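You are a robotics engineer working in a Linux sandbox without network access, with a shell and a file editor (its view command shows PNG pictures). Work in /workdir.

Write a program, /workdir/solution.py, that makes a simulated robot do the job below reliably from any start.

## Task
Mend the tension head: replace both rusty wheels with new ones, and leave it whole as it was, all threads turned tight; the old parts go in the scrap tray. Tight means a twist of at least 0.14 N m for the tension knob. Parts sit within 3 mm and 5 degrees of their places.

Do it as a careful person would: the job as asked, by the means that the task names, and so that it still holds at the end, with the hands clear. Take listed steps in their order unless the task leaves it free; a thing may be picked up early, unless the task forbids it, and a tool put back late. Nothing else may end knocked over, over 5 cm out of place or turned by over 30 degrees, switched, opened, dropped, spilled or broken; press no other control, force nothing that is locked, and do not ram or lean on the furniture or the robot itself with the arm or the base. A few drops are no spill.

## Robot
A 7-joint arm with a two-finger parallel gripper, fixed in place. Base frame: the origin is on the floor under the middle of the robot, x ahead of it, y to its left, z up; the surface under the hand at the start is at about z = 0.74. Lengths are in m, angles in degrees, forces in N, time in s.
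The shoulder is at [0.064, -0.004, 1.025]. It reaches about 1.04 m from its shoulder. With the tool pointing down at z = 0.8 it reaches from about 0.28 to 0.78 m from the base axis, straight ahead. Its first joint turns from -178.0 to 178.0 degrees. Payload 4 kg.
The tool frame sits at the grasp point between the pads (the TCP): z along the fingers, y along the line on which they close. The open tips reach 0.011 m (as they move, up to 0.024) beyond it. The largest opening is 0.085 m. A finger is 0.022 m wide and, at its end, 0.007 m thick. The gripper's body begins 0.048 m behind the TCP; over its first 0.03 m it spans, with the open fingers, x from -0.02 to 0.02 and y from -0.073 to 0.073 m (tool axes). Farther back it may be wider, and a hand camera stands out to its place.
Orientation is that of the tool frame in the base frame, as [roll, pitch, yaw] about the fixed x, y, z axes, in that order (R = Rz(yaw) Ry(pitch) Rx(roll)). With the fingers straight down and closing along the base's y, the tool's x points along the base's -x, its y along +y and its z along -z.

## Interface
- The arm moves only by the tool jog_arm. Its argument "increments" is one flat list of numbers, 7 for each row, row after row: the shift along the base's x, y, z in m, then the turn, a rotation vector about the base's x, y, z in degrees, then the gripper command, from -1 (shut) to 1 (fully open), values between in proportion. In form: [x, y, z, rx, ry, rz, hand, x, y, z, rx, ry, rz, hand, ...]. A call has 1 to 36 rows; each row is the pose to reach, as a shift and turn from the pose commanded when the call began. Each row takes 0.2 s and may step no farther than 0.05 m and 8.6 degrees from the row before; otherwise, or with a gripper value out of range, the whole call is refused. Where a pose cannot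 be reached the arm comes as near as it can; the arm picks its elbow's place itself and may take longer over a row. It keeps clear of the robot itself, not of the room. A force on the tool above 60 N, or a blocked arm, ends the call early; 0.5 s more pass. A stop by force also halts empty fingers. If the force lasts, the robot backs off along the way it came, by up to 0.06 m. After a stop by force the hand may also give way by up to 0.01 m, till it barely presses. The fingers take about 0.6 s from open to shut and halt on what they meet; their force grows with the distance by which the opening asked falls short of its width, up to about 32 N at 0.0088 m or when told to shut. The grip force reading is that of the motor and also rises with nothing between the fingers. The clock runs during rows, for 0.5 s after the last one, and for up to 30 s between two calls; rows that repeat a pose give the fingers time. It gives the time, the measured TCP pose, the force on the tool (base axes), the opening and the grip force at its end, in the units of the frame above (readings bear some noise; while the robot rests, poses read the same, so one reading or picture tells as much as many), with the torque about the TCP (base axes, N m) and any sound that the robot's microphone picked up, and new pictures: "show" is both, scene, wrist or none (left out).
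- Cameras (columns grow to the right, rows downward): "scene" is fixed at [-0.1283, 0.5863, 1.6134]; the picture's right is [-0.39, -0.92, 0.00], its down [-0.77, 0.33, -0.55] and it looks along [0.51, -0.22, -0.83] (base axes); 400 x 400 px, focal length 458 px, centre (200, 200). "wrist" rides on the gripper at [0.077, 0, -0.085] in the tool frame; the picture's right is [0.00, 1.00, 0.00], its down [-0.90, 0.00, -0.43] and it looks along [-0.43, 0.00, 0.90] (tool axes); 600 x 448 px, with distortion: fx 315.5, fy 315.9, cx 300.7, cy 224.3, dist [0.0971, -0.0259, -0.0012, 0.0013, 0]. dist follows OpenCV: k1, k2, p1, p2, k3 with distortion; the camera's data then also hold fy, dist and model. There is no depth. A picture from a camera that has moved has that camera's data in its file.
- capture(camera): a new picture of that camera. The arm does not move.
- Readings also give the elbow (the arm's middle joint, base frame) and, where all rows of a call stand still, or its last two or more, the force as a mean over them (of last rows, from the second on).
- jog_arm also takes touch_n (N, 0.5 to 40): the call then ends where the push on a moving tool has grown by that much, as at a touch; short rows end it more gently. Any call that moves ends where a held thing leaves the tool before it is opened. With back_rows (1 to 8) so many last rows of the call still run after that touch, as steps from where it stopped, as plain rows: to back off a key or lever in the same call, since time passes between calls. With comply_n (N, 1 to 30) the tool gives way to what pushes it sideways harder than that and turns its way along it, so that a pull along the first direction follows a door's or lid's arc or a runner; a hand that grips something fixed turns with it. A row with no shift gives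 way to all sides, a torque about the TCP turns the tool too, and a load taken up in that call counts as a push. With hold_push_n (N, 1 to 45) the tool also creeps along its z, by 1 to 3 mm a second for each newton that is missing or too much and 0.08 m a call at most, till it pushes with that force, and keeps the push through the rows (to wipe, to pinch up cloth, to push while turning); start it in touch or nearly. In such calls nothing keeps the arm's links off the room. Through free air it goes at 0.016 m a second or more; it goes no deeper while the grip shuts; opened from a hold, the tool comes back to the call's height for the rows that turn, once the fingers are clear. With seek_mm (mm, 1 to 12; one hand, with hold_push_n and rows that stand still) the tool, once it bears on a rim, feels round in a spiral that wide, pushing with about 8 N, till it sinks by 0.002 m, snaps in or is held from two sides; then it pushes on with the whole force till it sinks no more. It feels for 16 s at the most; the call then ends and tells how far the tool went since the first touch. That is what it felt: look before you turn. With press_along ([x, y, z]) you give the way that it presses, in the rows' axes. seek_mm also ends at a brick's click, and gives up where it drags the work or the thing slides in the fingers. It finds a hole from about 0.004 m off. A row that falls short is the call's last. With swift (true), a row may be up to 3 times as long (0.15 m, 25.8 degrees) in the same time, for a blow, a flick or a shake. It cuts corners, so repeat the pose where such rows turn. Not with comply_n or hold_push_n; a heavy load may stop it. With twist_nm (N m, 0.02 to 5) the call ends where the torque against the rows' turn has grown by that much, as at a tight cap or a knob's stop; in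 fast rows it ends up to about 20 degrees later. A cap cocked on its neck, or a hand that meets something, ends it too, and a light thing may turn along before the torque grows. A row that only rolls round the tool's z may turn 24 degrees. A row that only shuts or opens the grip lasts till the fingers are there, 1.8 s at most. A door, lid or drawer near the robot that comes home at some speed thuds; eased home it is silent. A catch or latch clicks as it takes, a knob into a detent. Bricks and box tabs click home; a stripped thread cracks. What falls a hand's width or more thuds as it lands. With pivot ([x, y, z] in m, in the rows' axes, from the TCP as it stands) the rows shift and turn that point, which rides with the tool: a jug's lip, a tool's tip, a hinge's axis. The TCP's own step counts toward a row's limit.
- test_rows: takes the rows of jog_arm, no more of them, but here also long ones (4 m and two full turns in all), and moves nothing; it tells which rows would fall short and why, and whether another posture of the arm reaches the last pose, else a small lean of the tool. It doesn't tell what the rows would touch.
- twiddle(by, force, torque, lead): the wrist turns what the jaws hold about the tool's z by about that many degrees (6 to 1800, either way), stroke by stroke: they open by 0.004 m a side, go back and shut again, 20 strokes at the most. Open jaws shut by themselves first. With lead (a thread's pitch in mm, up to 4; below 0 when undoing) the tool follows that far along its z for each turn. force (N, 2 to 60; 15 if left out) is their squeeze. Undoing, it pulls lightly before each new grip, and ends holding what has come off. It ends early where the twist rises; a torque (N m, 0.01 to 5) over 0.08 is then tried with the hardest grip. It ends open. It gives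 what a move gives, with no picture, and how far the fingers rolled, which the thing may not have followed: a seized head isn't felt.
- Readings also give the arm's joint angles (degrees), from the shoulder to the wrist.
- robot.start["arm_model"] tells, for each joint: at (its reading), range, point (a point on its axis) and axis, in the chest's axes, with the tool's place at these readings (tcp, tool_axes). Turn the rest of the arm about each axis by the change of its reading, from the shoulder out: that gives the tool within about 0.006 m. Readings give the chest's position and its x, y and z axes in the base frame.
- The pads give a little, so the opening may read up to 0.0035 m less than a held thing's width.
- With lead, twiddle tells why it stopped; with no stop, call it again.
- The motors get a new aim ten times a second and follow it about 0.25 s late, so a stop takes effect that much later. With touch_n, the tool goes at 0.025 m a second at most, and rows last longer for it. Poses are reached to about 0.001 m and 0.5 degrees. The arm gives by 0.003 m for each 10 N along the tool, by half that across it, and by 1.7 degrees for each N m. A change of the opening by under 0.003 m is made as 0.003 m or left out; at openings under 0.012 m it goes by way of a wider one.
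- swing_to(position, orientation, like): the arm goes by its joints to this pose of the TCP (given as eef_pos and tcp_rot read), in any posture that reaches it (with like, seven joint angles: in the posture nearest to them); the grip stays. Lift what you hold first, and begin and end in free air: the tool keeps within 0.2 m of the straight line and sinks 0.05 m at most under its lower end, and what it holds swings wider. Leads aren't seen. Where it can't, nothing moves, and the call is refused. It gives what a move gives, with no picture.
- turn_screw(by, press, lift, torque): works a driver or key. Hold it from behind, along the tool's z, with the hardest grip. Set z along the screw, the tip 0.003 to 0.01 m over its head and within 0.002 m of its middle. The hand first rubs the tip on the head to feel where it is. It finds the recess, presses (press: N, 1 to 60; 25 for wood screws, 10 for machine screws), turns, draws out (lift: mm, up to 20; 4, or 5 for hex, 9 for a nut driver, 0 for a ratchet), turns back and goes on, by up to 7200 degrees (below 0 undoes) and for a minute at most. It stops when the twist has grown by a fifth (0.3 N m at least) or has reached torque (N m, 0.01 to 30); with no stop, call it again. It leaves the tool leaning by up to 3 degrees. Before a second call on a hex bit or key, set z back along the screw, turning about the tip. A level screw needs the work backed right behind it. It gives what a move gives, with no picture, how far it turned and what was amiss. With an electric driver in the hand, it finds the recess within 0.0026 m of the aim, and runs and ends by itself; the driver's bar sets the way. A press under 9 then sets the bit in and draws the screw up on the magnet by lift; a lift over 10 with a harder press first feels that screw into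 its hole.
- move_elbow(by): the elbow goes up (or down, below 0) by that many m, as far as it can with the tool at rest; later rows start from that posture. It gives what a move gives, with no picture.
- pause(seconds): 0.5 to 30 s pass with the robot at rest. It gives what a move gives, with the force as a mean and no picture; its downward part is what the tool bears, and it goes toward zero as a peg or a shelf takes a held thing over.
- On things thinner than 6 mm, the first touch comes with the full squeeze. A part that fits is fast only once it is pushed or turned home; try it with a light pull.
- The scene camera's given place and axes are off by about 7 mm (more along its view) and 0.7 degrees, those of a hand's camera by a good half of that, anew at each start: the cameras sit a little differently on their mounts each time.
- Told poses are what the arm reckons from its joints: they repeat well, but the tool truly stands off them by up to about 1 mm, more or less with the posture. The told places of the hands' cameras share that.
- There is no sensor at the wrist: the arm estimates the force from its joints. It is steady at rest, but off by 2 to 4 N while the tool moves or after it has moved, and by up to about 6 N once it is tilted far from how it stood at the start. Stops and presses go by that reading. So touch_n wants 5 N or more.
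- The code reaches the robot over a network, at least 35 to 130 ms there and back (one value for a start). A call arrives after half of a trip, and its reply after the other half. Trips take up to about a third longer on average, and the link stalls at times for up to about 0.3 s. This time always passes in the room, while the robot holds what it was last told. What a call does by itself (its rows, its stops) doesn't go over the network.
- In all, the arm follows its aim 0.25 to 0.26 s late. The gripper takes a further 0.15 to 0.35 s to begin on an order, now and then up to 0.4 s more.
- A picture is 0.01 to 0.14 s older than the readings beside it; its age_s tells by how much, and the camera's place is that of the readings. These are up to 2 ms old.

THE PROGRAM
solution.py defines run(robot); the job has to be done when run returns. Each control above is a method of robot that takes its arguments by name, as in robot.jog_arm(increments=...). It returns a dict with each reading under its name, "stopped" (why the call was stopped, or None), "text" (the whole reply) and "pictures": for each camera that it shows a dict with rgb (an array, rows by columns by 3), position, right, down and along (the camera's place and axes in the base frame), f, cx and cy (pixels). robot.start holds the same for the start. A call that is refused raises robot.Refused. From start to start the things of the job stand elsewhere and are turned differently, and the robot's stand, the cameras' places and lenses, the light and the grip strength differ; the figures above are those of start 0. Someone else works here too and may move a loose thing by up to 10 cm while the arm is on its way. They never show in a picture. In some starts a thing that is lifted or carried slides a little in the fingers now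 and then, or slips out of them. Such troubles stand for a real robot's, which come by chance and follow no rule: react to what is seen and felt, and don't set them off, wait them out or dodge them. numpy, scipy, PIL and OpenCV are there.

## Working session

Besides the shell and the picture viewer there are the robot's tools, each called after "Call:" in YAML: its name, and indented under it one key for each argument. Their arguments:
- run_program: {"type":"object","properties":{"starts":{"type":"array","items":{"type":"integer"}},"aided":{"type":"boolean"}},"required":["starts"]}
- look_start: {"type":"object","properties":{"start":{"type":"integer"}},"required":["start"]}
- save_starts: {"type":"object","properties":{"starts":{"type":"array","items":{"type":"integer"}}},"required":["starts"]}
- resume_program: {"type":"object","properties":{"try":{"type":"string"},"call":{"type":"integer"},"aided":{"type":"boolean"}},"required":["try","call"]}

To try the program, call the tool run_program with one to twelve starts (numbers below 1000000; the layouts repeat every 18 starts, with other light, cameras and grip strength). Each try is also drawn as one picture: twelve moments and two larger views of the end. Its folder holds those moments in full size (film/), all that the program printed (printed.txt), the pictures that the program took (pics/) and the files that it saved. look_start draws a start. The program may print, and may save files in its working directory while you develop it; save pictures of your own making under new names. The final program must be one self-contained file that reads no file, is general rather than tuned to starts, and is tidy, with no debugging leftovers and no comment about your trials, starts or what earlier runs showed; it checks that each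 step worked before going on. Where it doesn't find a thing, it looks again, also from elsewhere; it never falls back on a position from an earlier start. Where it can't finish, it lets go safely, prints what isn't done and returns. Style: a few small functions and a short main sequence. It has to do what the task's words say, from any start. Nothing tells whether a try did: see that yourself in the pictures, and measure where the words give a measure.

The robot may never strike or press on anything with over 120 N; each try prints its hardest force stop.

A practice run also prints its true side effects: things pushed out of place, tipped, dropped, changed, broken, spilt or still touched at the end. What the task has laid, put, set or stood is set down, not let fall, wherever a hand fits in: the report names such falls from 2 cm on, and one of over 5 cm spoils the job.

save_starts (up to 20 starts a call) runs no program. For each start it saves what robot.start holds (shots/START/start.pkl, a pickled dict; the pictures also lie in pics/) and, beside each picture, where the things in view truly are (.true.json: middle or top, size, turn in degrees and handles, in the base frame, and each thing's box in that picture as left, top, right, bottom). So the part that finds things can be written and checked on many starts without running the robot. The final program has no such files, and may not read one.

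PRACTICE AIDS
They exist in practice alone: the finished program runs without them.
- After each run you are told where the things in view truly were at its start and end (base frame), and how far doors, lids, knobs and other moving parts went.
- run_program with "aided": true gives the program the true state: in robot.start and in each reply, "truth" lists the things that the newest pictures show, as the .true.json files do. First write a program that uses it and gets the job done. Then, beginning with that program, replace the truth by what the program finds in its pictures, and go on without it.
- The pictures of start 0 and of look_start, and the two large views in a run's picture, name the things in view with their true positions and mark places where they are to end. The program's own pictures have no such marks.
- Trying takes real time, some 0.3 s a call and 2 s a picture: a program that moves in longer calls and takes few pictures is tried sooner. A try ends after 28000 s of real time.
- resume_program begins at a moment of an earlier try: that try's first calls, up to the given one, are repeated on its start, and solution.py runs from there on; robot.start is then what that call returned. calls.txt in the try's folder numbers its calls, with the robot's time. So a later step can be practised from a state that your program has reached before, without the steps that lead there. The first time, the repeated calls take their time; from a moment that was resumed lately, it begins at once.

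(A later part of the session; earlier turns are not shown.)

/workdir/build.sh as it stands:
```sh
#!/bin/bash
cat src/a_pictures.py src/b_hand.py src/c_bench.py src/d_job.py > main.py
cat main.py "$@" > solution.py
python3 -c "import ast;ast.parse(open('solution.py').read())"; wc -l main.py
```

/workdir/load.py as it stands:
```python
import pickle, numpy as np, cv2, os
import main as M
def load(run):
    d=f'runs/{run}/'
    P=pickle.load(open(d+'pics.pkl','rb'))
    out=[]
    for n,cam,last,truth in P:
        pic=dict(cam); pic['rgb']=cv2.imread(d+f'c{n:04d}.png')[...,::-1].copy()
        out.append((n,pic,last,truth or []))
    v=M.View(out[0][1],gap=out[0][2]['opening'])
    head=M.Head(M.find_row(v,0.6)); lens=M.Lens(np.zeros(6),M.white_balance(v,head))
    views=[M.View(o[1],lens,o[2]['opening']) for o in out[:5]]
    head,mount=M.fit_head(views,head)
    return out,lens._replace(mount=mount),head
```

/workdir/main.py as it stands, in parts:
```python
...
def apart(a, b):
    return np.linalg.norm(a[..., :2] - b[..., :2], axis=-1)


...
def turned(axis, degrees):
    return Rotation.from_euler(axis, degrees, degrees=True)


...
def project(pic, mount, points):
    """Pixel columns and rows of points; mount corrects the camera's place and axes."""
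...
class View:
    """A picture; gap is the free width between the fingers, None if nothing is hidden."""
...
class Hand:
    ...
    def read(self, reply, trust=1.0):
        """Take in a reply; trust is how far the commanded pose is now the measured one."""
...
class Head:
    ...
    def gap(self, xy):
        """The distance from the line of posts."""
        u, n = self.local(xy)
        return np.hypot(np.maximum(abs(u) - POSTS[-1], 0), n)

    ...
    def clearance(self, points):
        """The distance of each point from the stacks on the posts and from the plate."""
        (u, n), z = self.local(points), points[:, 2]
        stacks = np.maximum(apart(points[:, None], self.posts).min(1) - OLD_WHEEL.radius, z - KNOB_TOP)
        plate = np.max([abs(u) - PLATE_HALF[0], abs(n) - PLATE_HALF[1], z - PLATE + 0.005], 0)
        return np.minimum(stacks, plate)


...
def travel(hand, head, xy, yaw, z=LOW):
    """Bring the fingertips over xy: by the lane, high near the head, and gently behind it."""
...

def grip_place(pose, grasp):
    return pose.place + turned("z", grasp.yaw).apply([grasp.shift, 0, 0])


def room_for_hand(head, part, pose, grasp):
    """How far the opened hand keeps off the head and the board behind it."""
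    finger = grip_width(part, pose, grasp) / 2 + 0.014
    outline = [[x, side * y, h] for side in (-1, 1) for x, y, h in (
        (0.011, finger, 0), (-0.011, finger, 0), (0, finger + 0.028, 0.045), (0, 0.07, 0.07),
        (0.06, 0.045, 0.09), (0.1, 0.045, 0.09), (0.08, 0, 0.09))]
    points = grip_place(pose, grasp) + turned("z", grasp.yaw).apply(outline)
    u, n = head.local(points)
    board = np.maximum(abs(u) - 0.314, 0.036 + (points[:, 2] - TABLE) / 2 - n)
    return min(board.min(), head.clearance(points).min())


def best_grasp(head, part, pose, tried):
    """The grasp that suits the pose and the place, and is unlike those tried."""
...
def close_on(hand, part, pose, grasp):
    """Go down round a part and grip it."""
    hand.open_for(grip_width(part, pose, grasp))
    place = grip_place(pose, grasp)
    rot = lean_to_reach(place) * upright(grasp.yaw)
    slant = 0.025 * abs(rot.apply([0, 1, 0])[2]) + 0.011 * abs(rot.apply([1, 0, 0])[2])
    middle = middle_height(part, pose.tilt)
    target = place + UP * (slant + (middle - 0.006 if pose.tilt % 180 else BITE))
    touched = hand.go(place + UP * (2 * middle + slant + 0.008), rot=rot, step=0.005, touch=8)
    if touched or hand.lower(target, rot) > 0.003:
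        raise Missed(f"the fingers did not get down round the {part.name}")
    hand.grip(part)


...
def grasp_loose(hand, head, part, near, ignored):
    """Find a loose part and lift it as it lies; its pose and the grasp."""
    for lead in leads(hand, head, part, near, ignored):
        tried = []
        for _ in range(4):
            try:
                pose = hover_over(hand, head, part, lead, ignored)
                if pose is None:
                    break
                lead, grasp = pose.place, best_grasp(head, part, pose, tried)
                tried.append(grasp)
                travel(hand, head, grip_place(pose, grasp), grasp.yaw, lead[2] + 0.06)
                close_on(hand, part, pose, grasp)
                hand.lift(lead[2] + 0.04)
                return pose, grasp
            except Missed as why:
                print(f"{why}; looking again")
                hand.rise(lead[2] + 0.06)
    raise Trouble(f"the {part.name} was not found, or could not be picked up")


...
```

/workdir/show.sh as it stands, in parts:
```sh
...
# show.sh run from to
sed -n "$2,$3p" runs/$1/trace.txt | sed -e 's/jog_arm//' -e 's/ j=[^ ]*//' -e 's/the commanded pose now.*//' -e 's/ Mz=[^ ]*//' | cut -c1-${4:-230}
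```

```bash
cd /workdir; grep -B14 -A12 "PRINT the fingers did not close on the pressure disc" runs/019_start0/trace.txt | sed -e 's/jog_arm//' -e 's/ j=[^ ]*//' -e 's/ Mz=[^ ]*//' | cut -c1-170; echo; for r in 10 13 14; do echo == $r; grep -E "^> close_on|^PRINT|^> park" runs/019_start$r/trace.txt | grep -B1 -A1 "setting" | grep -E "close_on" | cut -c1-110; done; grep -h -o "[a-z ]*\[[^]]*\]y[-0-9.]*t180" runs/019_start*/trace.txt | sed 's/\[.*//' | sort | uniq -c
```

```text
   #168  t=479.2 p=[0.2546, 0.3264, 0.8834] r=[179.9, 0.1, 134.6] F=[-0.9, -1.3, 0.4] w=0.0417
   #169 capture tension wheel[0.331, 0.476, 0.793]y-143.0t0
> spot_parts pressure disc [0.255, 0.3263, 0.74] 0.1 0.42
< spot_parts (<0.82 [0.2553, 0.3274, 0.74] t0 h0>)
< hover_over <0.82 [0.2553, 0.3274, 0.74] t0 h0>
   #170  t=480.9 p=[0.2545, 0.3268, 0.8234] r=[-180.0, 0.1, 134.6] F=[-0.9, -1.6, 0.3] w=0.0417
   #171  t=481.6 p=[0.2555, 0.3279, 0.8243] r=[-180.0, 0.1, 134.6] F=[-1.5, -2.0, -0.1] w=0.0417
> close_on pressure disc <0.82 [0.2553, 0.3274, 0.74] t0 h0> (134.6762,0)
   #172  t=482.4 p=[0.2555, 0.3278, 0.8241] r=[-180.0, 0.1, 134.6] F=[-1.6, -2.0, 0.0] w=0.0417
   #173 {'touch_n': 8} t=484.7 p=[0.255, 0.3277, 0.7815] r=[-179.8, -0.2, 134.7] F=[-1.8, -1.8, 1.5] w=0.0417
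   #174 {'touch_n': 6} t=486.7 p=[0.2558, 0.3271, 0.7657] r=[-179.8, -0.2, 134.7] F=[-0.6, -1.5, 0.6] w=0.0417
   #175  t=488.5 p=[0.2559, 0.3272, 0.7659] r=[-179.8, -0.2, 134.7] F=[-0.6, -1.5, 0.6] w=0.0
   #176  t=489.9 p=[0.2559, 0.3271, 0.7659] r=[-179.8, -0.2, 134.7] F=[-0.6, -1.5, 0.6] w=0.0387
< close_on RAISED Missed('the fingers did not close on the pressure disc')
PRINT the fingers did not close on the pressure disc; looking again
   #177  t=491.0 p=[0.2553, 0.3269, 0.8246] r=[179.9, -0.2, 134.8] F=[-0.8, -1.3, -0.6] w=0.0387
> hover_over pressure disc [0.2553, 0.3274, 0.74]
   #178  t=492.3 p=[0.2554, 0.3269, 0.8244] r=[179.9, -0.2, 134.8] F=[-0.9, -1.3, -0.4] w=0.042
   #179  t=493.1 p=[0.2559, 0.3277, 0.8246] r=[-180.0, -0.2, 134.8] F=[-0.9, -1.6, 0.1] w=0.042
   #180 capture pressure disc[0.314, 0.301, 0.745]y-48.0t0
> spot_parts pressure disc [0.2553, 0.3274, 0.74] 0.1 0.42
< spot_parts (<0.43 [0.3133, 0.3021, 0.74] t0 h0>)
   #181  t=494.9 p=[0.3133, 0.3021, 0.8234] r=[-180.0, -0.2, 134.8] F=[-0.9, -1.2, 0.8] w=0.042
   #182 capture
> spot_parts pressure disc [0.3133, 0.3021, 0.74] 0.1 0.42
< spot_parts (<0.79 [0.3136, 0.3025, 0.74] t0 h0>)
< hover_over <0.79 [0.3136, 0.3025, 0.74] t0 h0>

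== 10
> close_on tension knob <0.67 [0.2834, 0.2947, 0.74] t90 h120> (120,0)
> close_on tension knob <0.67 [0.2626, 0.3191, 0.74] t180 h0> (134.6539,0)
> close_on tension knob <0.70 [0.2915, 0.3618, 0.74] t180 h0> (134.6539,0)
> close_on tension knob <0.66 [0.2354, 0.3494, 0.74] t90 h132> (132,0)
> close_on tension knob <0.67 [0.351, 0.2564, 0.74] t90 h120> (120,0)
> close_on tension knob <0.69 [0.3087, 0.2743, 0.74] t180 h0> (134.6539,0)
> close_on tension knob <0.68 [0.2857, 0.2973, 0.74] t90 h132> (132,0)
> close_on spring barrel <0.58 [0.3041, 0.2763, 0.74] t90 h66> (66,0)
> close_on spring barrel <0.62 [0.4059, 0.2969, 0.74] t90 h144> (414,0.008)
> close_on spring barrel <0.62 [0.344, 0.2313, 0.74] t90 h42> (42,0)
> close_on spring barrel <0.58 [0.3568, 0.3046, 0.74] t90 h42> (132,0)
> close_on spring barrel <0.57 [0.3123, 0.2646, 0.74] t90 h42> (42,0)
== 13
> close_on tension knob <0.62 [0.3451, 0.3747, 0.74] t90 h42> (42,-0.008)
> close_on tension knob <0.65 [0.2809, 0.3307, 0.74] t90 h66> (66,0)
> close_on tension knob <0.70 [0.2388, 0.3446, 0.74] t180 h0> (134.3663,0)
> close_on tension knob <0.66 [0.22, 0.3623, 0.74] t90 h132> (132,0)
== 14
> close_on spring barrel <0.67 [0.3427, 0.483, 0.74] t90 h60> (150,0)
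> close_on spring barrel <0.68 [0.3419, 0.483, 0.74] t90 h54> (144,0.008)
> close_on spring barrel <0.61 [0.2734, 0.4871, 0.74] t90 h48> (48,0)
> close_on spring barrel <0.51 [0.4557, 0.4052, 0.74] t0 h0> (209.965,0.008)
      1  capture rusty wheel
      1  capture spring barrel
      7  capture tension knob
      1  spring barrel
```

```bash
cd /workdir; grep -n -o "spring barrel\[[^]]*\]y[-0-9.]*t1[0-9][0-9]" runs/01[789]_start*/trace.txt | head; grep -n -o "pressure disc\[[^]]*\]y[-0-9.]*t1[0-9][0-9]" runs/01[789]_start*/trace.txt | head -5; grep -o "spring barrel\[[^]]*\]y[-0-9.]*t[0-9A-Za-z]*" runs/019_start10/trace.txt | tail -12; ls runs/019_start10 | grep -v "^c0"; cat t10.py | head -20
```

```text
runs/018_start3/trace.txt:693:spring barrel[0.424, 0.242, 0.75]y26.0t180
runs/018_start3/trace.txt:726:spring barrel[0.451, 0.27, 0.867]y27.0t180
runs/018_start3/trace.txt:909:spring barrel[0.463, 0.415, 0.868]y26.0t180
runs/018_start3/trace.txt:928:spring barrel[0.462, 0.414, 0.818]y26.0t180
runs/019_start10/trace.txt:617:spring barrel[0.363, 0.286, 0.867]y-135.0t179
runs/019_start10/trace.txt:802:spring barrel[0.4, 0.403, 0.867]y-135.0t180
runs/019_start10/trace.txt:821:spring barrel[0.401, 0.405, 0.818]y-134.0t180
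runs/018_start1/trace.txt:168:pressure disc[0.355, 0.489, 0.745]y-45.0t180
runs/018_start1/trace.txt:190:pressure disc[0.364, 0.499, 0.862]y-45.0t180
runs/018_start1/trace.txt:208:pressure disc[0.327, 0.465, 0.745]y-45.0t180
runs/018_start3/trace.txt:150:pressure disc[0.336, 0.451, 0.745]y-111.0t180
runs/018_start3/trace.txt:174:pressure disc[0.304, 0.42, 0.862]y174.0t180
spring barrel[0.357, 0.307, 0.75]y133.0t90
spring barrel[0.349, 0.299, 0.865]y135.0t90
spring barrel[0.313, 0.267, 0.75]y135.0t90
spring barrel[0.349, 0.301, 0.866]y-135.0t90
spring barrel[0.39, 0.259, 0.866]y-135.0t90
spring barrel[0.363, 0.286, 0.867]y-135.0t179
spring barrel[0.4, 0.403, 0.867]y-135.0t180
spring barrel[0.401, 0.405, 0.818]y-134.0t180
spring barrel[0.418, 0.23, 0.868]y-45.0t1
spring barrel[0.373, 0.248, 0.75]y-45.0t0
spring barrel[0.497, 0.307, 0.868]y-45.0t0
spring barrel[0.497, 0.308, 0.818]y-45.0t0
calls.txt
film
film.png
pics
pics.pkl
printed.txt
solution.py
trace.txt
from main import *
import main as M
from load import load
C=[]
for run,ns,c,st in (('012_start0',(91,93,95,97,99,102),(0.203,0.424),(115,117,119,121,123)),('012_start1',(93,95,97,99,101,104),(0.269,0.561),(116,118,120,122,124)),('012_start8',(91,93,95,97,99,102),(0.274,0.352),(114,116,118,120,122))):
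    out,lens,head=load(run)
    for n,pic,last,truth in out:
        if n in ns+st: C.append((n in ns,View(pic,lens,last['opening']),np.array(c),head))
for M.CAP,M.COIL in ((0,0),):
    R=[]
    for lying,v,c,head in C:
        ps=spot_parts(v,head,BARREL,c,0.025,0.1)
        R.append((lying,*( (round(float(ps[0].fit),2),ps[0].tilt,ps[0].turn) if ps else (0,0,0))))
    print(M.CAP,M.COIL); print([r[1:] for r in R if r[0]]); print([r[1:3] for r in R if not r[0]])
```

```bash
cd /workdir; cat > t11.py <<'E'
from main import *
from load import load
T=[]
def crop(v,p,label,half=32):
    c,r=project(v.pic,v.mount,np.array(p)); c,r=int(c),int(r)
    if not(half<c<600-half and half<r<448-half): return
    im=cv2.resize(v.pic['rgb'][r-half:r+half,c-half:c+half,::-1],(200,200),interpolation=cv2.INTER_CUBIC).copy()
    cv2.putText(im,label,(2,12),0,0.42,(0,255,255),1); T.append(im)
for run in ('018_start3','019_start10','018_start1'):
    out,lens,head=load(run); cnt={}
    for n,pic,last,truth in out:
        v=View(pic,lens,last['opening'])
        for t in truth:
            if t['name'] in('spring barrel','pressure disc') and 'centre' in t:
                p=np.array(t['centre']); d=np.linalg.norm(p-v.eye)
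                k=(t['name'],round(t.get('tilt',0)/90))
                if d<0.19 and head.gap(p)>0.06 and p[2]<0.8 and cnt.get(k,0)<2 and apart(p,np.array(last['eef_pos']))<0.02:
                    cnt[k]=cnt.get(k,0)+1; crop(v,p,f"{run[2:]}#{n} t{t.get('tilt')}")
while len(T)%7: T.append(np.zeros_like(T[0]))
cv2.imwrite('m.png',np.vstack([np.hstack(T[i:i+7]) for i in range(0,len(T),7)]))
E
python3 t11.py
```

```text
(no output)
```

View /workdir/m.png

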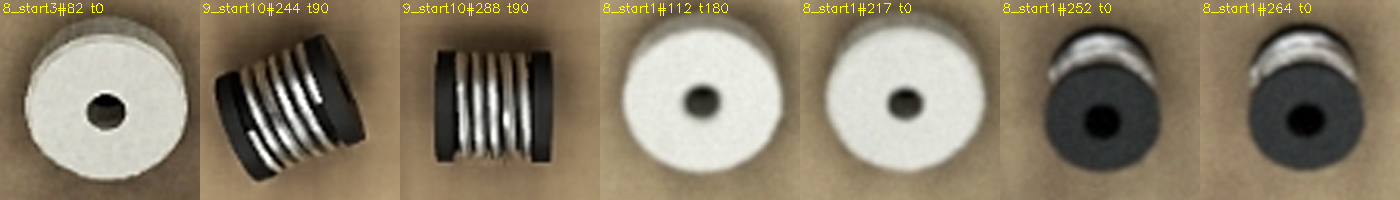

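```bash
cd /workdir; python3 - <<'E'
def sub(path, old, new):
    s=open(path).read(); assert s.count(old)==1,(path,old,s.count(old)); open(path,'w').write(s.replace(old,new))
import glob
P=[p for p in glob.glob('src/*.py') if 'def room_for_hand' in open(p).read()][0]
sub(P,'''def grip_place(pose, grasp):
    return pose.place + turned("z", grasp.yaw).apply([grasp.shift, 0, 0])
''','''def offset(grasp):
    return turned("z", grasp.yaw).apply([grasp.shift, 0, 0])
''')
sub(P,'points = grip_place(pose, grasp) + turned','points = pose.place + turned')
sub(P,'head.clearance(points).min())\n\n\ndef best_grasp','head.clearance(points + offset(grasp)).min())\n\n\ndef best_grasp')
sub(P,'    place = grip_place(pose, grasp)\n','    place = pose.place + offset(grasp)\n')
sub(P,'travel(hand, head, grip_place(pose, grasp), grasp.yaw','travel(hand, head, lead + offset(grasp), grasp.yaw')
E
./build.sh; grep -n "grip_place" solution.py; python3 -m pyflakes solution.py 2>&1 | head; awk 'length>120' solution.py; grep -n -i -E "truth|open\(|trial|start [0-9]|debug|imwrite|pickle" solution.py; grep -n "#" solution.py; cmp main.py solution.py && echo same
```

```text
990 main.py
python3.13: No module named pyflakes
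11:# Heights in the base frame and sizes of the tension head (m).
26:# Fingertip heights for travelling; the lane and the parking row in front of the head.
33:# The arm and its hand.
42:# Pictures are balanced so that the table has this colour.
46:# ---------------------------------------------------------------- colours and parts
94:# A loose part: place is (x, y, the level it rests on); its axis is tilted toward the heading turn.
96:# A way to take it: the hand's heading, and how far the fingers stand off its middle along that heading.
143:# ---------------------------------------------------------------- pictures
343:# ---------------------------------------------------------------- the hand
499:# ---------------------------------------------------------------- the head
629:# ---------------------------------------------------------------- loose parts
804:# ---------------------------------------------------------------- the posts
948:# ---------------------------------------------------------------- the job
same
```

Call:
run_program:
  starts: [1008,1009,1010,1011,1012,1013,1014,1015,1016,1017,1018,1019]

```text
start 1008: the program ran to its end; ended at 1478 s after 444 calls; force stops 0; side effects: none; picture: runs/020_start1008/film.png
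truly, at the start (base frame, m): tension wheel middle [0.588, 0.211, 0.749], turned -148.0 degrees; pressure disc middle [0.331, 0.475, 0.803], turned -45.0 degrees; spring barrel middle [0.331, 0.475, 0.818], turned -45.0 degrees; tension wheel middle [0.379, 0.427, 0.793], turned -45.0 degrees; pressure disc middle [0.379, 0.427, 0.803], turned -45.0 degrees; spring barrel middle [0.379, 0.427, 0.818], turned -45.0 degrees; tension wheel middle [0.631, 0.144, 0.749], turned -148.0 degrees; pressure disc middle [0.427, 0.379, 0.803], turned -45.0 degrees; spring barrel middle [0.427, 0.379, 0.818], turned -45.0 degrees; tension wheel middle [0.475, 0.331, 0.793], turned -45.0 degrees; pressure disc middle [0.475, 0.331, 0.803], turned -45.0 degrees; spring barrel middle [0.475, 0.331, 0.818], turned -45.0 degrees; tension knob middle [0.331, 0.475, 0.838], turned -45.0 degrees; tension knob middle [0.379, 0.427, 0.838], turned -45.0 degrees; tension knob middle [0.427, 0.379, 0.838], turned -45.0 degrees; tension knob middle [0.475, 0.331, 0.838], turned -45.0 degrees
truly, at the end (base frame, m): tension wheel middle [0.427, 0.38, 0.793], turned -148.0 degrees; pressure disc middle [0.331, 0.476, 0.803], turned -82.0 degrees; tension wheel middle [0.379, 0.427, 0.793], turned -45.0 degrees; pressure disc middle [0.379, 0.427, 0.803], turned -45.0 degrees; tension wheel middle [0.331, 0.476, 0.793], turned -148.0 degrees; pressure disc middle [0.427, 0.379, 0.803], turned -45.0 degrees; spring barrel middle [0.427, 0.379, 0.818], turned -45.0 degrees; tension wheel middle [0.475, 0.331, 0.793], turned -45.0 degrees; pressure disc middle [0.475, 0.331, 0.803], turned -45.0 degrees; spring barrel middle [0.475, 0.331, 0.818], turned -45.0 degrees; tension knob middle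 [0.331, 0.475, 0.838], turned -46.0 degrees; tension knob middle [0.379, 0.427, 0.838], turned -45.0 degrees; tension knob middle [0.427, 0.379, 0.839], turned -46.0 degrees; tension knob middle [0.475, 0.331, 0.838], turned -45.0 degrees; rusty wheel middle [0.187, 0.581, 0.749], turned -46.0 degrees; rusty wheel middle [0.184, 0.635, 0.749], turned -30.0 degrees
the fingers did not close on the pressure disc; looking again
the rusty wheel slipped out; trying again
both wheels are replaced

start 1009: the program ran to its end; ended at 1651 s after 565 calls; force stops 0; side effects: none; picture: runs/020_start1009/film.png
truly, at the start (base frame, m): tension wheel middle [0.55, 0.318, 0.749], turned -129.0 degrees; pressure disc middle [0.402, 0.617, 0.803], turned -45.0 degrees; tension wheel middle [0.45, 0.569, 0.793], turned -45.0 degrees; pressure disc middle [0.45, 0.569, 0.803], turned -45.0 degrees; spring barrel middle [0.45, 0.569, 0.818], turned -45.0 degrees; tension wheel middle [0.612, 0.268, 0.749], turned -129.0 degrees; pressure disc middle [0.498, 0.521, 0.803], turned -45.0 degrees; spring barrel middle [0.498, 0.521, 0.818], turned -45.0 degrees; tension wheel middle [0.546, 0.472, 0.793], turned -45.0 degrees; pressure disc middle [0.546, 0.472, 0.803], turned -45.0 degrees; spring barrel middle [0.546, 0.472, 0.818], turned -45.0 degrees; tension knob middle [0.402, 0.617, 0.838], turned -45.0 degrees; tension knob middle [0.45, 0.569, 0.838], turned -45.0 degrees; tension knob middle [0.498, 0.521, 0.838], turned -45.0 degrees; tension knob middle [0.546, 0.472, 0.838], turned -45.0 degrees; rusty wheel middle [0.402, 0.617, 0.793], turned -45.0 degrees
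truly, at the end (base frame, m): tension wheel middle [0.498, 0.521, 0.793], turned -128.0 degrees; pressure disc middle [0.401, 0.617, 0.803], turned -45.0 degrees; tension wheel middle [0.45, 0.569, 0.793], turned -45.0 degrees; pressure disc middle [0.45, 0.569, 0.803], turned -45.0 degrees; tension wheel middle [0.402, 0.617, 0.793], turned -124.0 degrees; pressure disc middle [0.498, 0.52, 0.803], turned -45.0 degrees; spring barrel middle [0.498, 0.52, 0.818], turned -45.0 degrees; tension wheel middle [0.546, 0.472, 0.793], turned -45.0 degrees; pressure disc middle [0.546, 0.472, 0.803], turned -45.0 degrees; spring barrel middle [0.546, 0.472, 0.818], turned -45.0 degrees; tension knob middle [0.402, 0.617, 0.838], turned -46.0 degrees; tension knob middle [0.45, 0.569, 0.838], turned -45.0 degrees; tension knob middle [0.498, 0.521, 0.839], turned 45.0 degrees; tension knob middle [0.546, 0.472, 0.838], turned -45.0 degrees; rusty wheel middle [0.282, 0.693, 0.749], turned -45.0 degrees; rusty wheel middle [0.243, 0.732, 0.749], turned -53.0 degrees
the rusty wheel slipped out; trying again
the tension knob slipped out; trying again
setting the tension knob right
setting the tension knob right
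the tension knob slipped out; trying again
setting the tension knob right
the tension knob slipped out; trying again
setting the tension knob right
setting the tension knob right
setting the tension knob right
both wheels are replaced

start 1010: the program ran to its end; ended at 1230 s after 384 calls; force stops 0; side effects: none; picture: runs/020_start1010/film.png
truly, at the start (base frame, m): tension wheel middle [0.545, 0.311, 0.749], turned -161.0 degrees; pressure disc middle [0.295, 0.581, 0.803], turned -45.0 degrees; tension wheel middle [0.344, 0.533, 0.793], turned -45.0 degrees; pressure disc middle [0.344, 0.533, 0.803], turned -45.0 degrees; tension wheel middle [0.571, 0.235, 0.749], turned -161.0 degrees; pressure disc middle [0.392, 0.485, 0.803], turned -45.0 degrees; tension wheel middle [0.44, 0.437, 0.793], turned -45.0 degrees; pressure disc middle [0.44, 0.437, 0.803], turned -45.0 degrees; spring barrel middle [0.44, 0.437, 0.818], turned -45.0 degrees; tension knob middle [0.295, 0.581, 0.838], turned -45.0 degrees; tension knob middle [0.344, 0.533, 0.838], turned -45.0 degrees; tension knob middle [0.392, 0.485, 0.838], turned -45.0 degrees; tension knob middle [0.44, 0.437, 0.838], turned -45.0 degrees; rusty wheel middle [0.295, 0.581, 0.793], turned -45.0 degrees; rusty wheel middle [0.392, 0.485, 0.793], turned -45.0 degrees; tension scrap top [0.17, 0.707, 0.744], turned -45.0 degrees
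truly, at the end (base frame, m): tension wheel middle [0.296, 0.582, 0.793], turned -147.0 degrees; pressure disc middle [0.296, 0.581, 0.803], turned -45.0 degrees; tension wheel middle [0.344, 0.533, 0.793], turned -45.0 degrees; pressure disc middle [0.344, 0.533, 0.803], turned -45.0 degrees; spring barrel middle [0.344, 0.533, 0.818], turned -45.0 degrees; tension wheel middle [0.571, 0.235, 0.749], turned -161.0 degrees; pressure disc middle [0.317, 0.333, 0.745], turned -45.0 degrees; spring barrel middle [0.244, 0.412, 0.75], turned -45.0 degrees; tension wheel middle [0.44, 0.437, 0.793], turned -45.0 degrees; pressure disc middle [0.44, 0.437, 0.803], turned -45.0 degrees; spring barrel middle [0.44, 0.437, 0.818], turned -45.0 degrees; tension knob middle [0.295, 0.581, 0.839], turned -45.0 degrees; tension knob middle [0.344, 0.533, 0.838], turned -45.0 degrees; tension knob middle [0.277, 0.374, 0.75], turned -45.0 degrees; tension knob middle [0.44, 0.437, 0.838], turned -45.0 degrees; rusty wheel middle [0.135, 0.728, 0.749], turned -25.0 degrees
the rusty wheel slipped out; trying again
the new wheel slipped out; trying again
stopped: the rusty wheel was not found, or could not be picked up
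not done: 1 of the 2 wheels not replaced

start 1011: the program ran to its end; ended at 1531 s after 450 calls; force stops 0; side effects: none; picture: runs/020_start1011/film.png
truly, at the start (base frame, m): tension wheel middle [0.602, 0.216, 0.749], turned -137.0 degrees; pressure disc middle [0.366, 0.511, 0.803], turned -45.0 degrees; spring barrel middle [0.366, 0.511, 0.818], turned -45.0 degrees; tension wheel middle [0.414, 0.463, 0.793], turned -45.0 degrees; pressure disc middle [0.414, 0.463, 0.803], turned -45.0 degrees; spring barrel middle [0.414, 0.463, 0.818], turned -45.0 degrees; tension wheel middle [0.656, 0.158, 0.749], turned -137.0 degrees; pressure disc middle [0.462, 0.414, 0.803], turned -45.0 degrees; spring barrel middle [0.462, 0.414, 0.818], turned -45.0 degrees; tension wheel middle [0.51, 0.366, 0.793], turned -45.0 degrees; pressure disc middle [0.51, 0.366, 0.803], turned -45.0 degrees; spring barrel middle [0.51, 0.366, 0.818], turned -45.0 degrees; tension knob middle [0.366, 0.511, 0.838], turned -45.0 degrees; tension knob middle [0.414, 0.463, 0.838], turned -45.0 degrees; tension knob middle [0.462, 0.414, 0.838], turned -45.0 degrees; tension knob middle [0.51, 0.366, 0.838], turned -45.0 degrees
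truly, at the end (base frame, m): tension wheel middle [0.463, 0.415, 0.793], turned -137.0 degrees; pressure disc middle [0.366, 0.511, 0.803], turned -88.0 degrees; spring barrel middle [0.367, 0.511, 0.818], turned -45.0 degrees; tension wheel middle [0.414, 0.463, 0.793], turned -45.0 degrees; pressure disc middle [0.414, 0.463, 0.803], turned -45.0 degrees; spring barrel middle [0.414, 0.463, 0.818], turned -45.0 degrees; tension wheel middle [0.367, 0.511, 0.793], turned -137.0 degrees; pressure disc middle [0.462, 0.414, 0.803], turned -45.0 degrees; spring barrel middle [0.462, 0.414, 0.818], turned -45.0 degrees; tension wheel middle [0.51, 0.366, 0.793], turned -45.0 degrees; pressure disc middle [0.51, 0.366, 0.803], turned -45.0 degrees; spring barrel middle [0.51, 0.366, 0.818], turned -45.0 degrees; tension knob middle [0.366, 0.511, 0.838], turned -47.0 degrees; tension knob middle [0.414, 0.463, 0.838], turned -45.0 degrees; tension knob middle [0.462, 0.414, 0.838], turned -46.0 degrees; tension knob middle [0.51, 0.366, 0.838], turned -45.0 degrees
the fingers did not close on the pressure disc; looking again
both wheels are replaced

start 1012: the program ran to its end; ended at 1504 s after 427 calls; force stops 0; side effects: none; picture: runs/020_start1012/film.png
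truly, at the start (base frame, m): tension wheel middle [0.706, 0.171, 0.749], turned -98.0 degrees; pressure disc middle [0.472, 0.475, 0.803], turned -45.0 degrees; spring barrel middle [0.472, 0.475, 0.818], turned -45.0 degrees; tension wheel middle [0.52, 0.427, 0.793], turned -45.0 degrees; pressure disc middle [0.52, 0.427, 0.803], turned -45.0 degrees; spring barrel middle [0.52, 0.427, 0.818], turned -45.0 degrees; tension wheel middle [0.785, 0.161, 0.749], turned -98.0 degrees; pressure disc middle [0.568, 0.379, 0.803], turned -45.0 degrees; spring barrel middle [0.568, 0.379, 0.818], turned -45.0 degrees; tension wheel middle [0.617, 0.331, 0.793], turned -45.0 degrees; pressure disc middle [0.617, 0.331, 0.803], turned -45.0 degrees; spring barrel middle [0.617, 0.331, 0.818], turned -45.0 degrees; tension knob middle [0.472, 0.475, 0.838], turned -45.0 degrees; tension knob middle [0.52, 0.427, 0.838], turned -45.0 degrees; tension knob middle [0.568, 0.379, 0.838], turned -45.0 degrees; tension knob middle [0.617, 0.331, 0.838], turned -45.0 degrees
truly, at the end (base frame, m): tension wheel middle [0.569, 0.38, 0.793], turned -98.0 degrees; pressure disc middle [0.473, 0.476, 0.803], turned -44.0 degrees; tension wheel middle [0.52, 0.427, 0.793], turned -45.0 degrees; pressure disc middle [0.52, 0.427, 0.803], turned -45.0 degrees; tension wheel middle [0.473, 0.475, 0.793], turned 27.0 degrees; pressure disc middle [0.568, 0.38, 0.803], turned -45.0 degrees; spring barrel middle [0.569, 0.379, 0.818], turned -45.0 degrees; tension wheel middle [0.617, 0.331, 0.793], turned -45.0 degrees; pressure disc middle [0.617, 0.331, 0.803], turned -45.0 degrees; spring barrel middle [0.617, 0.331, 0.818], turned -45.0 degrees; tension knob middle [0.472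, 0.475, 0.839], turned -45.0 degrees; tension knob middle [0.52, 0.427, 0.838], turned -45.0 degrees; tension knob middle [0.568, 0.379, 0.838], turned -45.0 degrees; tension knob middle [0.617, 0.331, 0.838], turned -45.0 degrees; rusty wheel middle [0.332, 0.586, 0.749], turned -45.0 degrees; rusty wheel middle [0.332, 0.641, 0.749], turned -44.0 degrees
the rusty wheel slipped out; trying again
both wheels are replaced

start 1013: the program ran to its end; ended at 1493 s after 441 calls; force stops 0; side effects: none; picture: runs/020_start1013/film.png
truly, at the start (base frame, m): tension wheel middle [0.659, 0.24, 0.749], turned -99.0 degrees; pressure disc middle [0.437, 0.511, 0.803], turned -45.0 degrees; tension wheel middle [0.485, 0.462, 0.793], turned -45.0 degrees; pressure disc middle [0.485, 0.462, 0.803], turned -45.0 degrees; tension wheel middle [0.738, 0.228, 0.749], turned -99.0 degrees; pressure disc middle [0.533, 0.414, 0.803], turned -45.0 degrees; spring barrel middle [0.533, 0.414, 0.818], turned -45.0 degrees; tension wheel middle [0.581, 0.366, 0.793], turned -45.0 degrees; pressure disc middle [0.581, 0.366, 0.803], turned -45.0 degrees; spring barrel middle [0.581, 0.366, 0.818], turned -45.0 degrees; tension knob middle [0.437, 0.511, 0.838], turned -45.0 degrees; tension knob middle [0.485, 0.462, 0.838], turned -45.0 degrees; tension knob middle [0.533, 0.414, 0.838], turned -45.0 degrees; tension knob middle [0.581, 0.366, 0.838], turned -45.0 degrees; rusty wheel middle [0.437, 0.511, 0.793], turned -45.0 degrees; rusty wheel middle [0.533, 0.414, 0.793], turned -45.0 degrees
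truly, at the end (base frame, m): tension wheel middle [0.533, 0.414, 0.793], turned -98.0 degrees; pressure disc middle [0.437, 0.511, 0.803], turned -45.0 degrees; tension wheel middle [0.485, 0.462, 0.793], turned -45.0 degrees; pressure disc middle [0.485, 0.462, 0.803], turned -45.0 degrees; tension wheel middle [0.437, 0.511, 0.793], turned 171.0 degrees; pressure disc middle [0.533, 0.414, 0.803], turned -45.0 degrees; spring barrel middle [0.533, 0.414, 0.818], turned -45.0 degrees; tension wheel middle [0.581, 0.366, 0.793], turned -45.0 degrees; pressure disc middle [0.581, 0.366, 0.803], turned -45.0 degrees; spring barrel middle [0.581, 0.366, 0.818], turned -45.0 degrees; tension knob middle [0.437, 0.511, 0.839], turned -46.0 degrees; tension knob middle [0.485, 0.462, 0.838], turned -45.0 degrees; tension knob middle [0.533, 0.414, 0.838], turned -46.0 degrees; tension knob middle [0.581, 0.366, 0.838], turned -45.0 degrees; rusty wheel middle [0.293, 0.616, 0.749], turned -45.0 degrees; rusty wheel middle [0.291, 0.671, 0.749], turned -45.0 degrees
the tension knob slipped out; trying again
both wheels are replaced

start 1014: the program ran to its end; ended at 1452 s after 423 calls; force stops 0; side effects: none; picture: runs/020_start1014/film.png
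truly, at the start (base frame, m): tension wheel middle [0.528, 0.305, 0.749], turned -122.0 degrees; pressure disc middle [0.225, 0.511, 0.803], turned -45.0 degrees; spring barrel middle [0.225, 0.511, 0.818], turned -45.0 degrees; tension wheel middle [0.273, 0.463, 0.793], turned -45.0 degrees; pressure disc middle [0.273, 0.463, 0.803], turned -45.0 degrees; spring barrel middle [0.273, 0.463, 0.818], turned -45.0 degrees; tension wheel middle [0.596, 0.262, 0.749], turned -122.0 degrees; pressure disc middle [0.321, 0.414, 0.803], turned -45.0 degrees; spring barrel middle [0.321, 0.414, 0.818], turned -45.0 degrees; tension wheel middle [0.369, 0.366, 0.793], turned -45.0 degrees; pressure disc middle [0.369, 0.366, 0.803], turned -45.0 degrees; spring barrel middle [0.369, 0.366, 0.818], turned -45.0 degrees; tension knob middle [0.225, 0.511, 0.838], turned -45.0 degrees; tension knob middle [0.273, 0.463, 0.838], turned -45.0 degrees; tension knob middle [0.321, 0.414, 0.838], turned -45.0 degrees; tension knob middle [0.369, 0.366, 0.838], turned -45.0 degrees
truly, at the end (base frame, m): tension wheel middle [0.225, 0.511, 0.793], turned 134.0 degrees; pressure disc middle [0.225, 0.511, 0.803], turned -45.0 degrees; spring barrel middle [0.225, 0.511, 0.818], turned -45.0 degrees; tension wheel middle [0.273, 0.463, 0.793], turned -45.0 degrees; pressure disc middle [0.273, 0.463, 0.803], turned -45.0 degrees; spring barrel middle [0.273, 0.463, 0.818], turned -45.0 degrees; tension wheel middle [0.321, 0.415, 0.793], turned 64.0 degrees; pressure disc middle [0.321, 0.414, 0.803], turned -44.0 degrees; spring barrel middle [0.321, 0.414, 0.818], turned -44.0 degrees; tension wheel middle [0.369, 0.366, 0.793], turned -45.0 degrees; pressure disc middle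 [0.369, 0.366, 0.803], turned -45.0 degrees; spring barrel middle [0.369, 0.366, 0.818], turned -45.0 degrees; tension knob middle [0.225, 0.511, 0.838], turned -45.0 degrees; tension knob middle [0.273, 0.463, 0.838], turned -45.0 degrees; tension knob middle [0.321, 0.414, 0.839], turned -45.0 degrees; tension knob middle [0.369, 0.366, 0.838], turned -45.0 degrees
both wheels are replaced

start 1015: the program ran to its end; ended at 1449 s after 413 calls; force stops 0; side effects: none; picture: runs/020_start1015/film.png
truly, at the start (base frame, m): tension wheel middle [0.588, 0.134, 0.749], turned -106.0 degrees; pressure disc middle [0.402, 0.475, 0.803], turned -45.0 degrees; spring barrel middle [0.402, 0.475, 0.818], turned -45.0 degrees; tension wheel middle [0.45, 0.427, 0.793], turned -45.0 degrees; pressure disc middle [0.45, 0.427, 0.803], turned -45.0 degrees; spring barrel middle [0.45, 0.427, 0.818], turned -45.0 degrees; tension wheel middle [0.665, 0.113, 0.749], turned -106.0 degrees; pressure disc middle [0.498, 0.379, 0.803], turned -45.0 degrees; spring barrel middle [0.498, 0.379, 0.818], turned -45.0 degrees; tension wheel middle [0.546, 0.331, 0.793], turned -45.0 degrees; pressure disc middle [0.546, 0.331, 0.803], turned -45.0 degrees; spring barrel middle [0.546, 0.331, 0.818], turned -45.0 degrees; tension knob middle [0.402, 0.475, 0.838], turned -45.0 degrees; tension knob middle [0.45, 0.427, 0.838], turned -45.0 degrees; tension knob middle [0.498, 0.379, 0.838], turned -45.0 degrees; tension knob middle [0.546, 0.331, 0.838], turned -45.0 degrees
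truly, at the end (base frame, m): tension wheel middle [0.497, 0.379, 0.793], turned -111.0 degrees; pressure disc middle [0.401, 0.475, 0.803], turned -45.0 degrees; spring barrel middle [0.401, 0.475, 0.818], turned -45.0 degrees; tension wheel middle [0.45, 0.427, 0.793], turned -45.0 degrees; pressure disc middle [0.45, 0.427, 0.803], turned -45.0 degrees; spring barrel middle [0.45, 0.427, 0.818], turned -45.0 degrees; tension wheel middle [0.401, 0.475, 0.793], turned -106.0 degrees; pressure disc middle [0.498, 0.379, 0.803], turned -45.0 degrees; spring barrel middle [0.497, 0.379, 0.818], turned -45.0 degrees; tension wheel middle [0.546, 0.331, 0.793], turned -45.0 degrees; pressure disc middle [0.546, 0.331, 0.803], turned -45.0 degrees; spring barrel middle [0.546, 0.331, 0.818], turned -45.0 degrees; tension knob middle [0.402, 0.475, 0.838], turned -46.0 degrees; tension knob middle [0.45, 0.427, 0.838], turned -45.0 degrees; tension knob middle [0.498, 0.379, 0.839], turned -44.0 degrees; tension knob middle [0.546, 0.331, 0.838], turned -45.0 degrees
both wheels are replaced

start 1016: the program ran to its end; ended at 1498 s after 454 calls; force stops 0; side effects: none; picture: runs/020_start1016/film.png
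truly, at the start (base frame, m): tension wheel middle [0.609, 0.038, 0.749], turned -100.0 degrees; pressure disc middle [0.402, 0.404, 0.803], turned -45.0 degrees; spring barrel middle [0.402, 0.404, 0.818], turned -45.0 degrees; tension wheel middle [0.45, 0.356, 0.793], turned -45.0 degrees; pressure disc middle [0.45, 0.356, 0.803], turned -45.0 degrees; spring barrel middle [0.45, 0.356, 0.818], turned -45.0 degrees; tension wheel middle [0.688, 0.024, 0.749], turned -100.0 degrees; pressure disc middle [0.498, 0.308, 0.803], turned -45.0 degrees; spring barrel middle [0.498, 0.308, 0.818], turned -45.0 degrees; tension wheel middle [0.546, 0.26, 0.793], turned -45.0 degrees; pressure disc middle [0.546, 0.26, 0.803], turned -45.0 degrees; spring barrel middle [0.546, 0.26, 0.818], turned -45.0 degrees; tension knob middle [0.402, 0.404, 0.838], turned -45.0 degrees; tension knob middle [0.45, 0.356, 0.838], turned -45.0 degrees; tension knob middle [0.498, 0.308, 0.838], turned -45.0 degrees; tension knob middle [0.546, 0.26, 0.838], turned -45.0 degrees
truly, at the end (base frame, m): tension wheel middle [0.498, 0.309, 0.793], turned -101.0 degrees; tension wheel middle [0.45, 0.356, 0.793], turned -45.0 degrees; pressure disc middle [0.498, 0.308, 0.803], turned -45.0 degrees; spring barrel middle [0.498, 0.308, 0.818], turned -45.0 degrees; tension wheel middle [0.546, 0.26, 0.793], turned -45.0 degrees; pressure disc middle [0.546, 0.26, 0.803], turned -45.0 degrees; spring barrel middle [0.546, 0.26, 0.818], turned -45.0 degrees; tension knob middle [0.45, 0.356, 0.838], turned -45.0 degrees; tension knob middle [0.498, 0.308, 0.838], turned -46.0 degrees; tension knob middle [0.546, 0.26, 0.838], turned -45.0 degrees; rusty wheel middle [0.264, 0.517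, 0.749], turned -45.0 degrees; rusty wheel middle [0.321, 0.52, 0.749], turned -44.0 degrees; tension scrap top [0.278, 0.531, 0.744], turned -44.0 degrees; tension head leaflet middle [0.654, 0.565, 0.873], turned -46.0 degrees; spares tray middle [0.651, 0.041, 0.744], turned -10.0 degrees; scrap tray middle [0.278, 0.531, 0.755], turned -44.0 degrees
the fingers did not close on the spring barrel; looking again
both wheels are replaced

start 1017: the program ran to its end; ended at 1522 s after 429 calls; force stops 0; side effects: none; picture: runs/020_start1017/film.png
truly, at the start (base frame, m): tension wheel middle [0.576, 0.412, 0.749], turned -118.0 degrees; pressure disc middle [0.295, 0.581, 0.803], turned -45.0 degrees; spring barrel middle [0.295, 0.581, 0.818], turned -45.0 degrees; tension wheel middle [0.344, 0.533, 0.793], turned -45.0 degrees; pressure disc middle [0.344, 0.533, 0.803], turned -45.0 degrees; spring barrel middle [0.344, 0.533, 0.818], turned -45.0 degrees; tension wheel middle [0.647, 0.375, 0.749], turned -118.0 degrees; pressure disc middle [0.392, 0.485, 0.803], turned -45.0 degrees; spring barrel middle [0.392, 0.485, 0.818], turned -45.0 degrees; tension wheel middle [0.44, 0.437, 0.793], turned -45.0 degrees; pressure disc middle [0.44, 0.437, 0.803], turned -45.0 degrees; spring barrel middle [0.44, 0.437, 0.818], turned -45.0 degrees; tension knob middle [0.295, 0.581, 0.838], turned -45.0 degrees; tension knob middle [0.344, 0.533, 0.838], turned -45.0 degrees; tension knob middle [0.392, 0.485, 0.838], turned -45.0 degrees; tension knob middle [0.44, 0.437, 0.838], turned -45.0 degrees
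truly, at the end (base frame, m): tension wheel middle [0.296, 0.581, 0.793], turned 136.0 degrees; pressure disc middle [0.295, 0.581, 0.803], turned -45.0 degrees; spring barrel middle [0.295, 0.581, 0.818], turned -46.0 degrees; tension wheel middle [0.344, 0.533, 0.793], turned -45.0 degrees; pressure disc middle [0.344, 0.533, 0.803], turned -45.0 degrees; spring barrel middle [0.344, 0.533, 0.818], turned -45.0 degrees; tension wheel middle [0.391, 0.485, 0.793], turned 63.0 degrees; pressure disc middle [0.391, 0.485, 0.803], turned -45.0 degrees; spring barrel middle [0.391, 0.485, 0.818], turned -44.0 degrees; tension wheel middle [0.44, 0.437, 0.793], turned -45.0 degrees; pressure disc middle [0.44, 0.437, 0.803], turned -45.0 degrees; spring barrel middle [0.44, 0.437, 0.818], turned -45.0 degrees; tension knob middle [0.295, 0.581, 0.839], turned -46.0 degrees; tension knob middle [0.344, 0.533, 0.838], turned -45.0 degrees; tension knob middle [0.392, 0.485, 0.839], turned -45.0 degrees; tension knob middle [0.44, 0.437, 0.838], turned -45.0 degrees
both wheels are replaced

start 1018: the program ran to its end; ended at 1476 s after 425 calls; force stops 0; side effects: none; picture: runs/020_start1018/film.png
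truly, at the start (base frame, m): tension wheel middle [0.7, 0.143, 0.749], turned -140.0 degrees; pressure disc middle [0.402, 0.405, 0.803], turned -45.0 degrees; spring barrel middle [0.402, 0.405, 0.818], turned -45.0 degrees; tension wheel middle [0.45, 0.356, 0.793], turned -45.0 degrees; pressure disc middle [0.45, 0.356, 0.803], turned -45.0 degrees; spring barrel middle [0.45, 0.356, 0.818], turned -45.0 degrees; tension wheel middle [0.752, 0.082, 0.749], turned -140.0 degrees; pressure disc middle [0.498, 0.308, 0.803], turned -45.0 degrees; spring barrel middle [0.498, 0.308, 0.818], turned -45.0 degrees; tension wheel middle [0.546, 0.26, 0.793], turned -45.0 degrees; pressure disc middle [0.546, 0.26, 0.803], turned -45.0 degrees; spring barrel middle [0.546, 0.26, 0.818], turned -45.0 degrees; tension knob middle [0.402, 0.405, 0.838], turned -45.0 degrees; tension knob middle [0.45, 0.356, 0.838], turned -45.0 degrees; tension knob middle [0.498, 0.308, 0.838], turned -45.0 degrees; tension knob middle [0.546, 0.26, 0.838], turned -45.0 degrees
truly, at the end (base frame, m): tension wheel middle [0.402, 0.405, 0.793], turned 115.0 degrees; pressure disc middle [0.402, 0.405, 0.803], turned -45.0 degrees; tension wheel middle [0.45, 0.356, 0.793], turned -45.0 degrees; pressure disc middle [0.45, 0.356, 0.803], turned -45.0 degrees; tension wheel middle [0.498, 0.309, 0.793], turned -140.0 degrees; pressure disc middle [0.498, 0.309, 0.803], turned -45.0 degrees; spring barrel middle [0.498, 0.308, 0.818], turned -45.0 degrees; tension wheel middle [0.546, 0.26, 0.793], turned -45.0 degrees; pressure disc middle [0.546, 0.26, 0.803], turned -45.0 degrees; spring barrel middle [0.546, 0.26, 0.818], turned -45.0 degrees; tension knob middle [0.402, 0.405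, 0.839], turned -46.0 degrees; tension knob middle [0.45, 0.356, 0.838], turned -45.0 degrees; tension knob middle [0.498, 0.308, 0.838], turned -46.0 degrees; tension knob middle [0.546, 0.26, 0.838], turned -45.0 degrees; rusty wheel middle [0.262, 0.517, 0.749], turned -45.0 degrees; rusty wheel middle [0.264, 0.573, 0.749], turned -45.0 degrees
both wheels are replaced

start 1019: the program ran to its end; ended at 1464 s after 426 calls; force stops 0; side effects: none; picture: runs/020_start1019/film.png
truly, at the start (base frame, m): tension wheel middle [0.66, 0.166, 0.749], turned -110.0 degrees; pressure disc middle [0.402, 0.475, 0.803], turned -45.0 degrees; spring barrel middle [0.402, 0.475, 0.818], turned -45.0 degrees; tension wheel middle [0.45, 0.427, 0.793], turned -45.0 degrees; pressure disc middle [0.45, 0.427, 0.803], turned -45.0 degrees; spring barrel middle [0.45, 0.427, 0.818], turned -45.0 degrees; tension wheel middle [0.735, 0.139, 0.749], turned -110.0 degrees; pressure disc middle [0.498, 0.379, 0.803], turned -45.0 degrees; spring barrel middle [0.498, 0.379, 0.818], turned -45.0 degrees; tension wheel middle [0.546, 0.331, 0.793], turned -45.0 degrees; pressure disc middle [0.546, 0.331, 0.803], turned -45.0 degrees; spring barrel middle [0.546, 0.331, 0.818], turned -45.0 degrees; tension knob middle [0.402, 0.475, 0.838], turned -45.0 degrees; tension knob middle [0.45, 0.427, 0.838], turned -45.0 degrees; tension knob middle [0.498, 0.379, 0.838], turned -45.0 degrees; tension knob middle [0.546, 0.331, 0.838], turned -45.0 degrees
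truly, at the end (base frame, m): tension wheel middle [0.498, 0.379, 0.793], turned -111.0 degrees; pressure disc middle [0.401, 0.475, 0.803], turned -46.0 degrees; spring barrel middle [0.402, 0.476, 0.818], turned -45.0 degrees; tension wheel middle [0.45, 0.427, 0.793], turned -45.0 degrees; pressure disc middle [0.45, 0.427, 0.803], turned -45.0 degrees; spring barrel middle [0.45, 0.427, 0.818], turned -45.0 degrees; tension wheel middle [0.402, 0.476, 0.793], turned -112.0 degrees; pressure disc middle [0.498, 0.379, 0.803], turned -45.0 degrees; spring barrel middle [0.498, 0.379, 0.818], turned -45.0 degrees; tension wheel middle [0.546, 0.331, 0.793], turned -45.0 degrees; pressure disc middle [0.546, 0.331, 0.803], turned -45.0 degrees; spring barrel middle [0.546, 0.331, 0.818], turned -45.0 degrees; tension knob middle [0.402, 0.475, 0.838], turned -46.0 degrees; tension knob middle [0.45, 0.427, 0.838], turned -45.0 degrees; tension knob middle [0.498, 0.379, 0.839], turned -45.0 degrees; tension knob middle [0.546, 0.331, 0.838], turned -45.0 degrees
both wheels are replaced
```

```bash
cd /workdir; ls runs/020_start1010 runs/020_start1010/pics | head -80; tail -120 runs/020_start1010/calls.txt | cut -c1-200 | head -70
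```

```text
runs/020_start1010:
calls.txt
film
film.png
pics
printed.txt
solution.py

runs/020_start1010/pics:
000_scene.json
000_scene.png
000_wrist.json
000_wrist.png
002_wrist.json
002_wrist.png
005_wrist.json
005_wrist.png
008_wrist.json
008_wrist.png
012_wrist.json
012_wrist.png
014_wrist.json
014_wrist.png
019_wrist.json
019_wrist.png
047_wrist.json
047_wrist.png
066_wrist.json
066_wrist.png
085_wrist.json
085_wrist.png
087_wrist.json
087_wrist.png
101_wrist.json
101_wrist.png
120_wrist.json
120_wrist.png
137_wrist.json
137_wrist.png
142_wrist.json
142_wrist.png
147_wrist.json
147_wrist.png
163_wrist.json
163_wrist.png
172_wrist.json
172_wrist.png
182_wrist.json
182_wrist.png
194_wrist.json
194_wrist.png
204_wrist.json
204_wrist.png
216_wrist.json
216_wrist.png
227_wrist.json
227_wrist.png
239_wrist.json
239_wrist.png
276_wrist.json
276_wrist.png
303_wrist.json
303_wrist.png
321_wrist.json
321_wrist.png
340_wrist.json
340_wrist.png
342_wrist.json
342_wrist.png
355_wrist.json
355_wrist.png
378_wrist.json
378_wrist.png
383_wrist.json
383_wrist.png
387_wrist.json
387_wrist.png
391_wrist.json
391_wrist.png
396_wrist.json
265 953.8 s jog_arm
266 955.0 s jog_arm
267 1028.5 s twiddle
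268 1029.4 s jog_arm
269 1030.2 s jog_arm
270 1031.4 s jog_arm
271 1051.0 s twiddle
272 1052.4 s jog_arm
273 1055.8 s jog_arm
274 1055.9 s capture
275 1057.4 s jog_arm
276 1058.5 s jog_arm
277 1059.4 s jog_arm
278 1063.0 s jog_arm
279 1064.2 s jog_arm
280 1065.2 s jog_arm
281 1066.6 s jog_arm
282 1067.4 s jog_arm
283 1068.6 s jog_arm
284 1069.6 s jog_arm
285 1071.2 s jog_arm
286 1072.0 s jog_arm
287 1073.6 s jog_arm
288 1076.4 s jog_arm
289 1077.6 s jog_arm
290 1080.4 s jog_arm
291 1082.2 s jog_arm
292 1082.3 s capture
293 1083.7 s jog_arm
294 1085.1 s jog_arm
295 1085.9 s jog_arm
296 1089.5 s jog_arm
297 1090.7 s jog_arm
298 1091.9 s jog_arm
299 1093.3 s jog_arm
300 1094.1 s jog_arm
301 1095.3 s jog_arm
302 1096.3 s jog_arm
303 1097.9 s jog_arm
304 1098.7 s jog_arm
305 1101.1 s jog_arm
306 1103.1 s jog_arm
307 1104.3 s jog_arm
308 1107.3 s jog_arm
309 1109.1 s jog_arm
310 1109.2 s capture
311 1110.4 s jog_arm
312 1110.5 s capture
313 1112.0 s jog_arm
314 1113.2 s jog_arm
315 1114.0 s jog_arm
316 1117.5 s jog_arm
317 1118.7 s jog_arm
318 1119.9 s jog_arm
319 1121.3 s jog_arm
320 1122.1 s jog_arm
321 1123.5 s jog_arm
322 1124.6 s jog_arm
323 1126.2 s jog_arm
324 1129.6 s jog_arm
325 1129.7 s capture
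326 1131.7 s jog_arm
327 1133.7 s jog_arm
328 1134.7 s jog_arm
329 1137.9 s jog_arm
330 1139.1 s jog_arm
331 1140.3 s jog_arm
332 1141.1 s jog_arm
333 1143.9 s jog_arm
334 1145.9 s jog_arm
```

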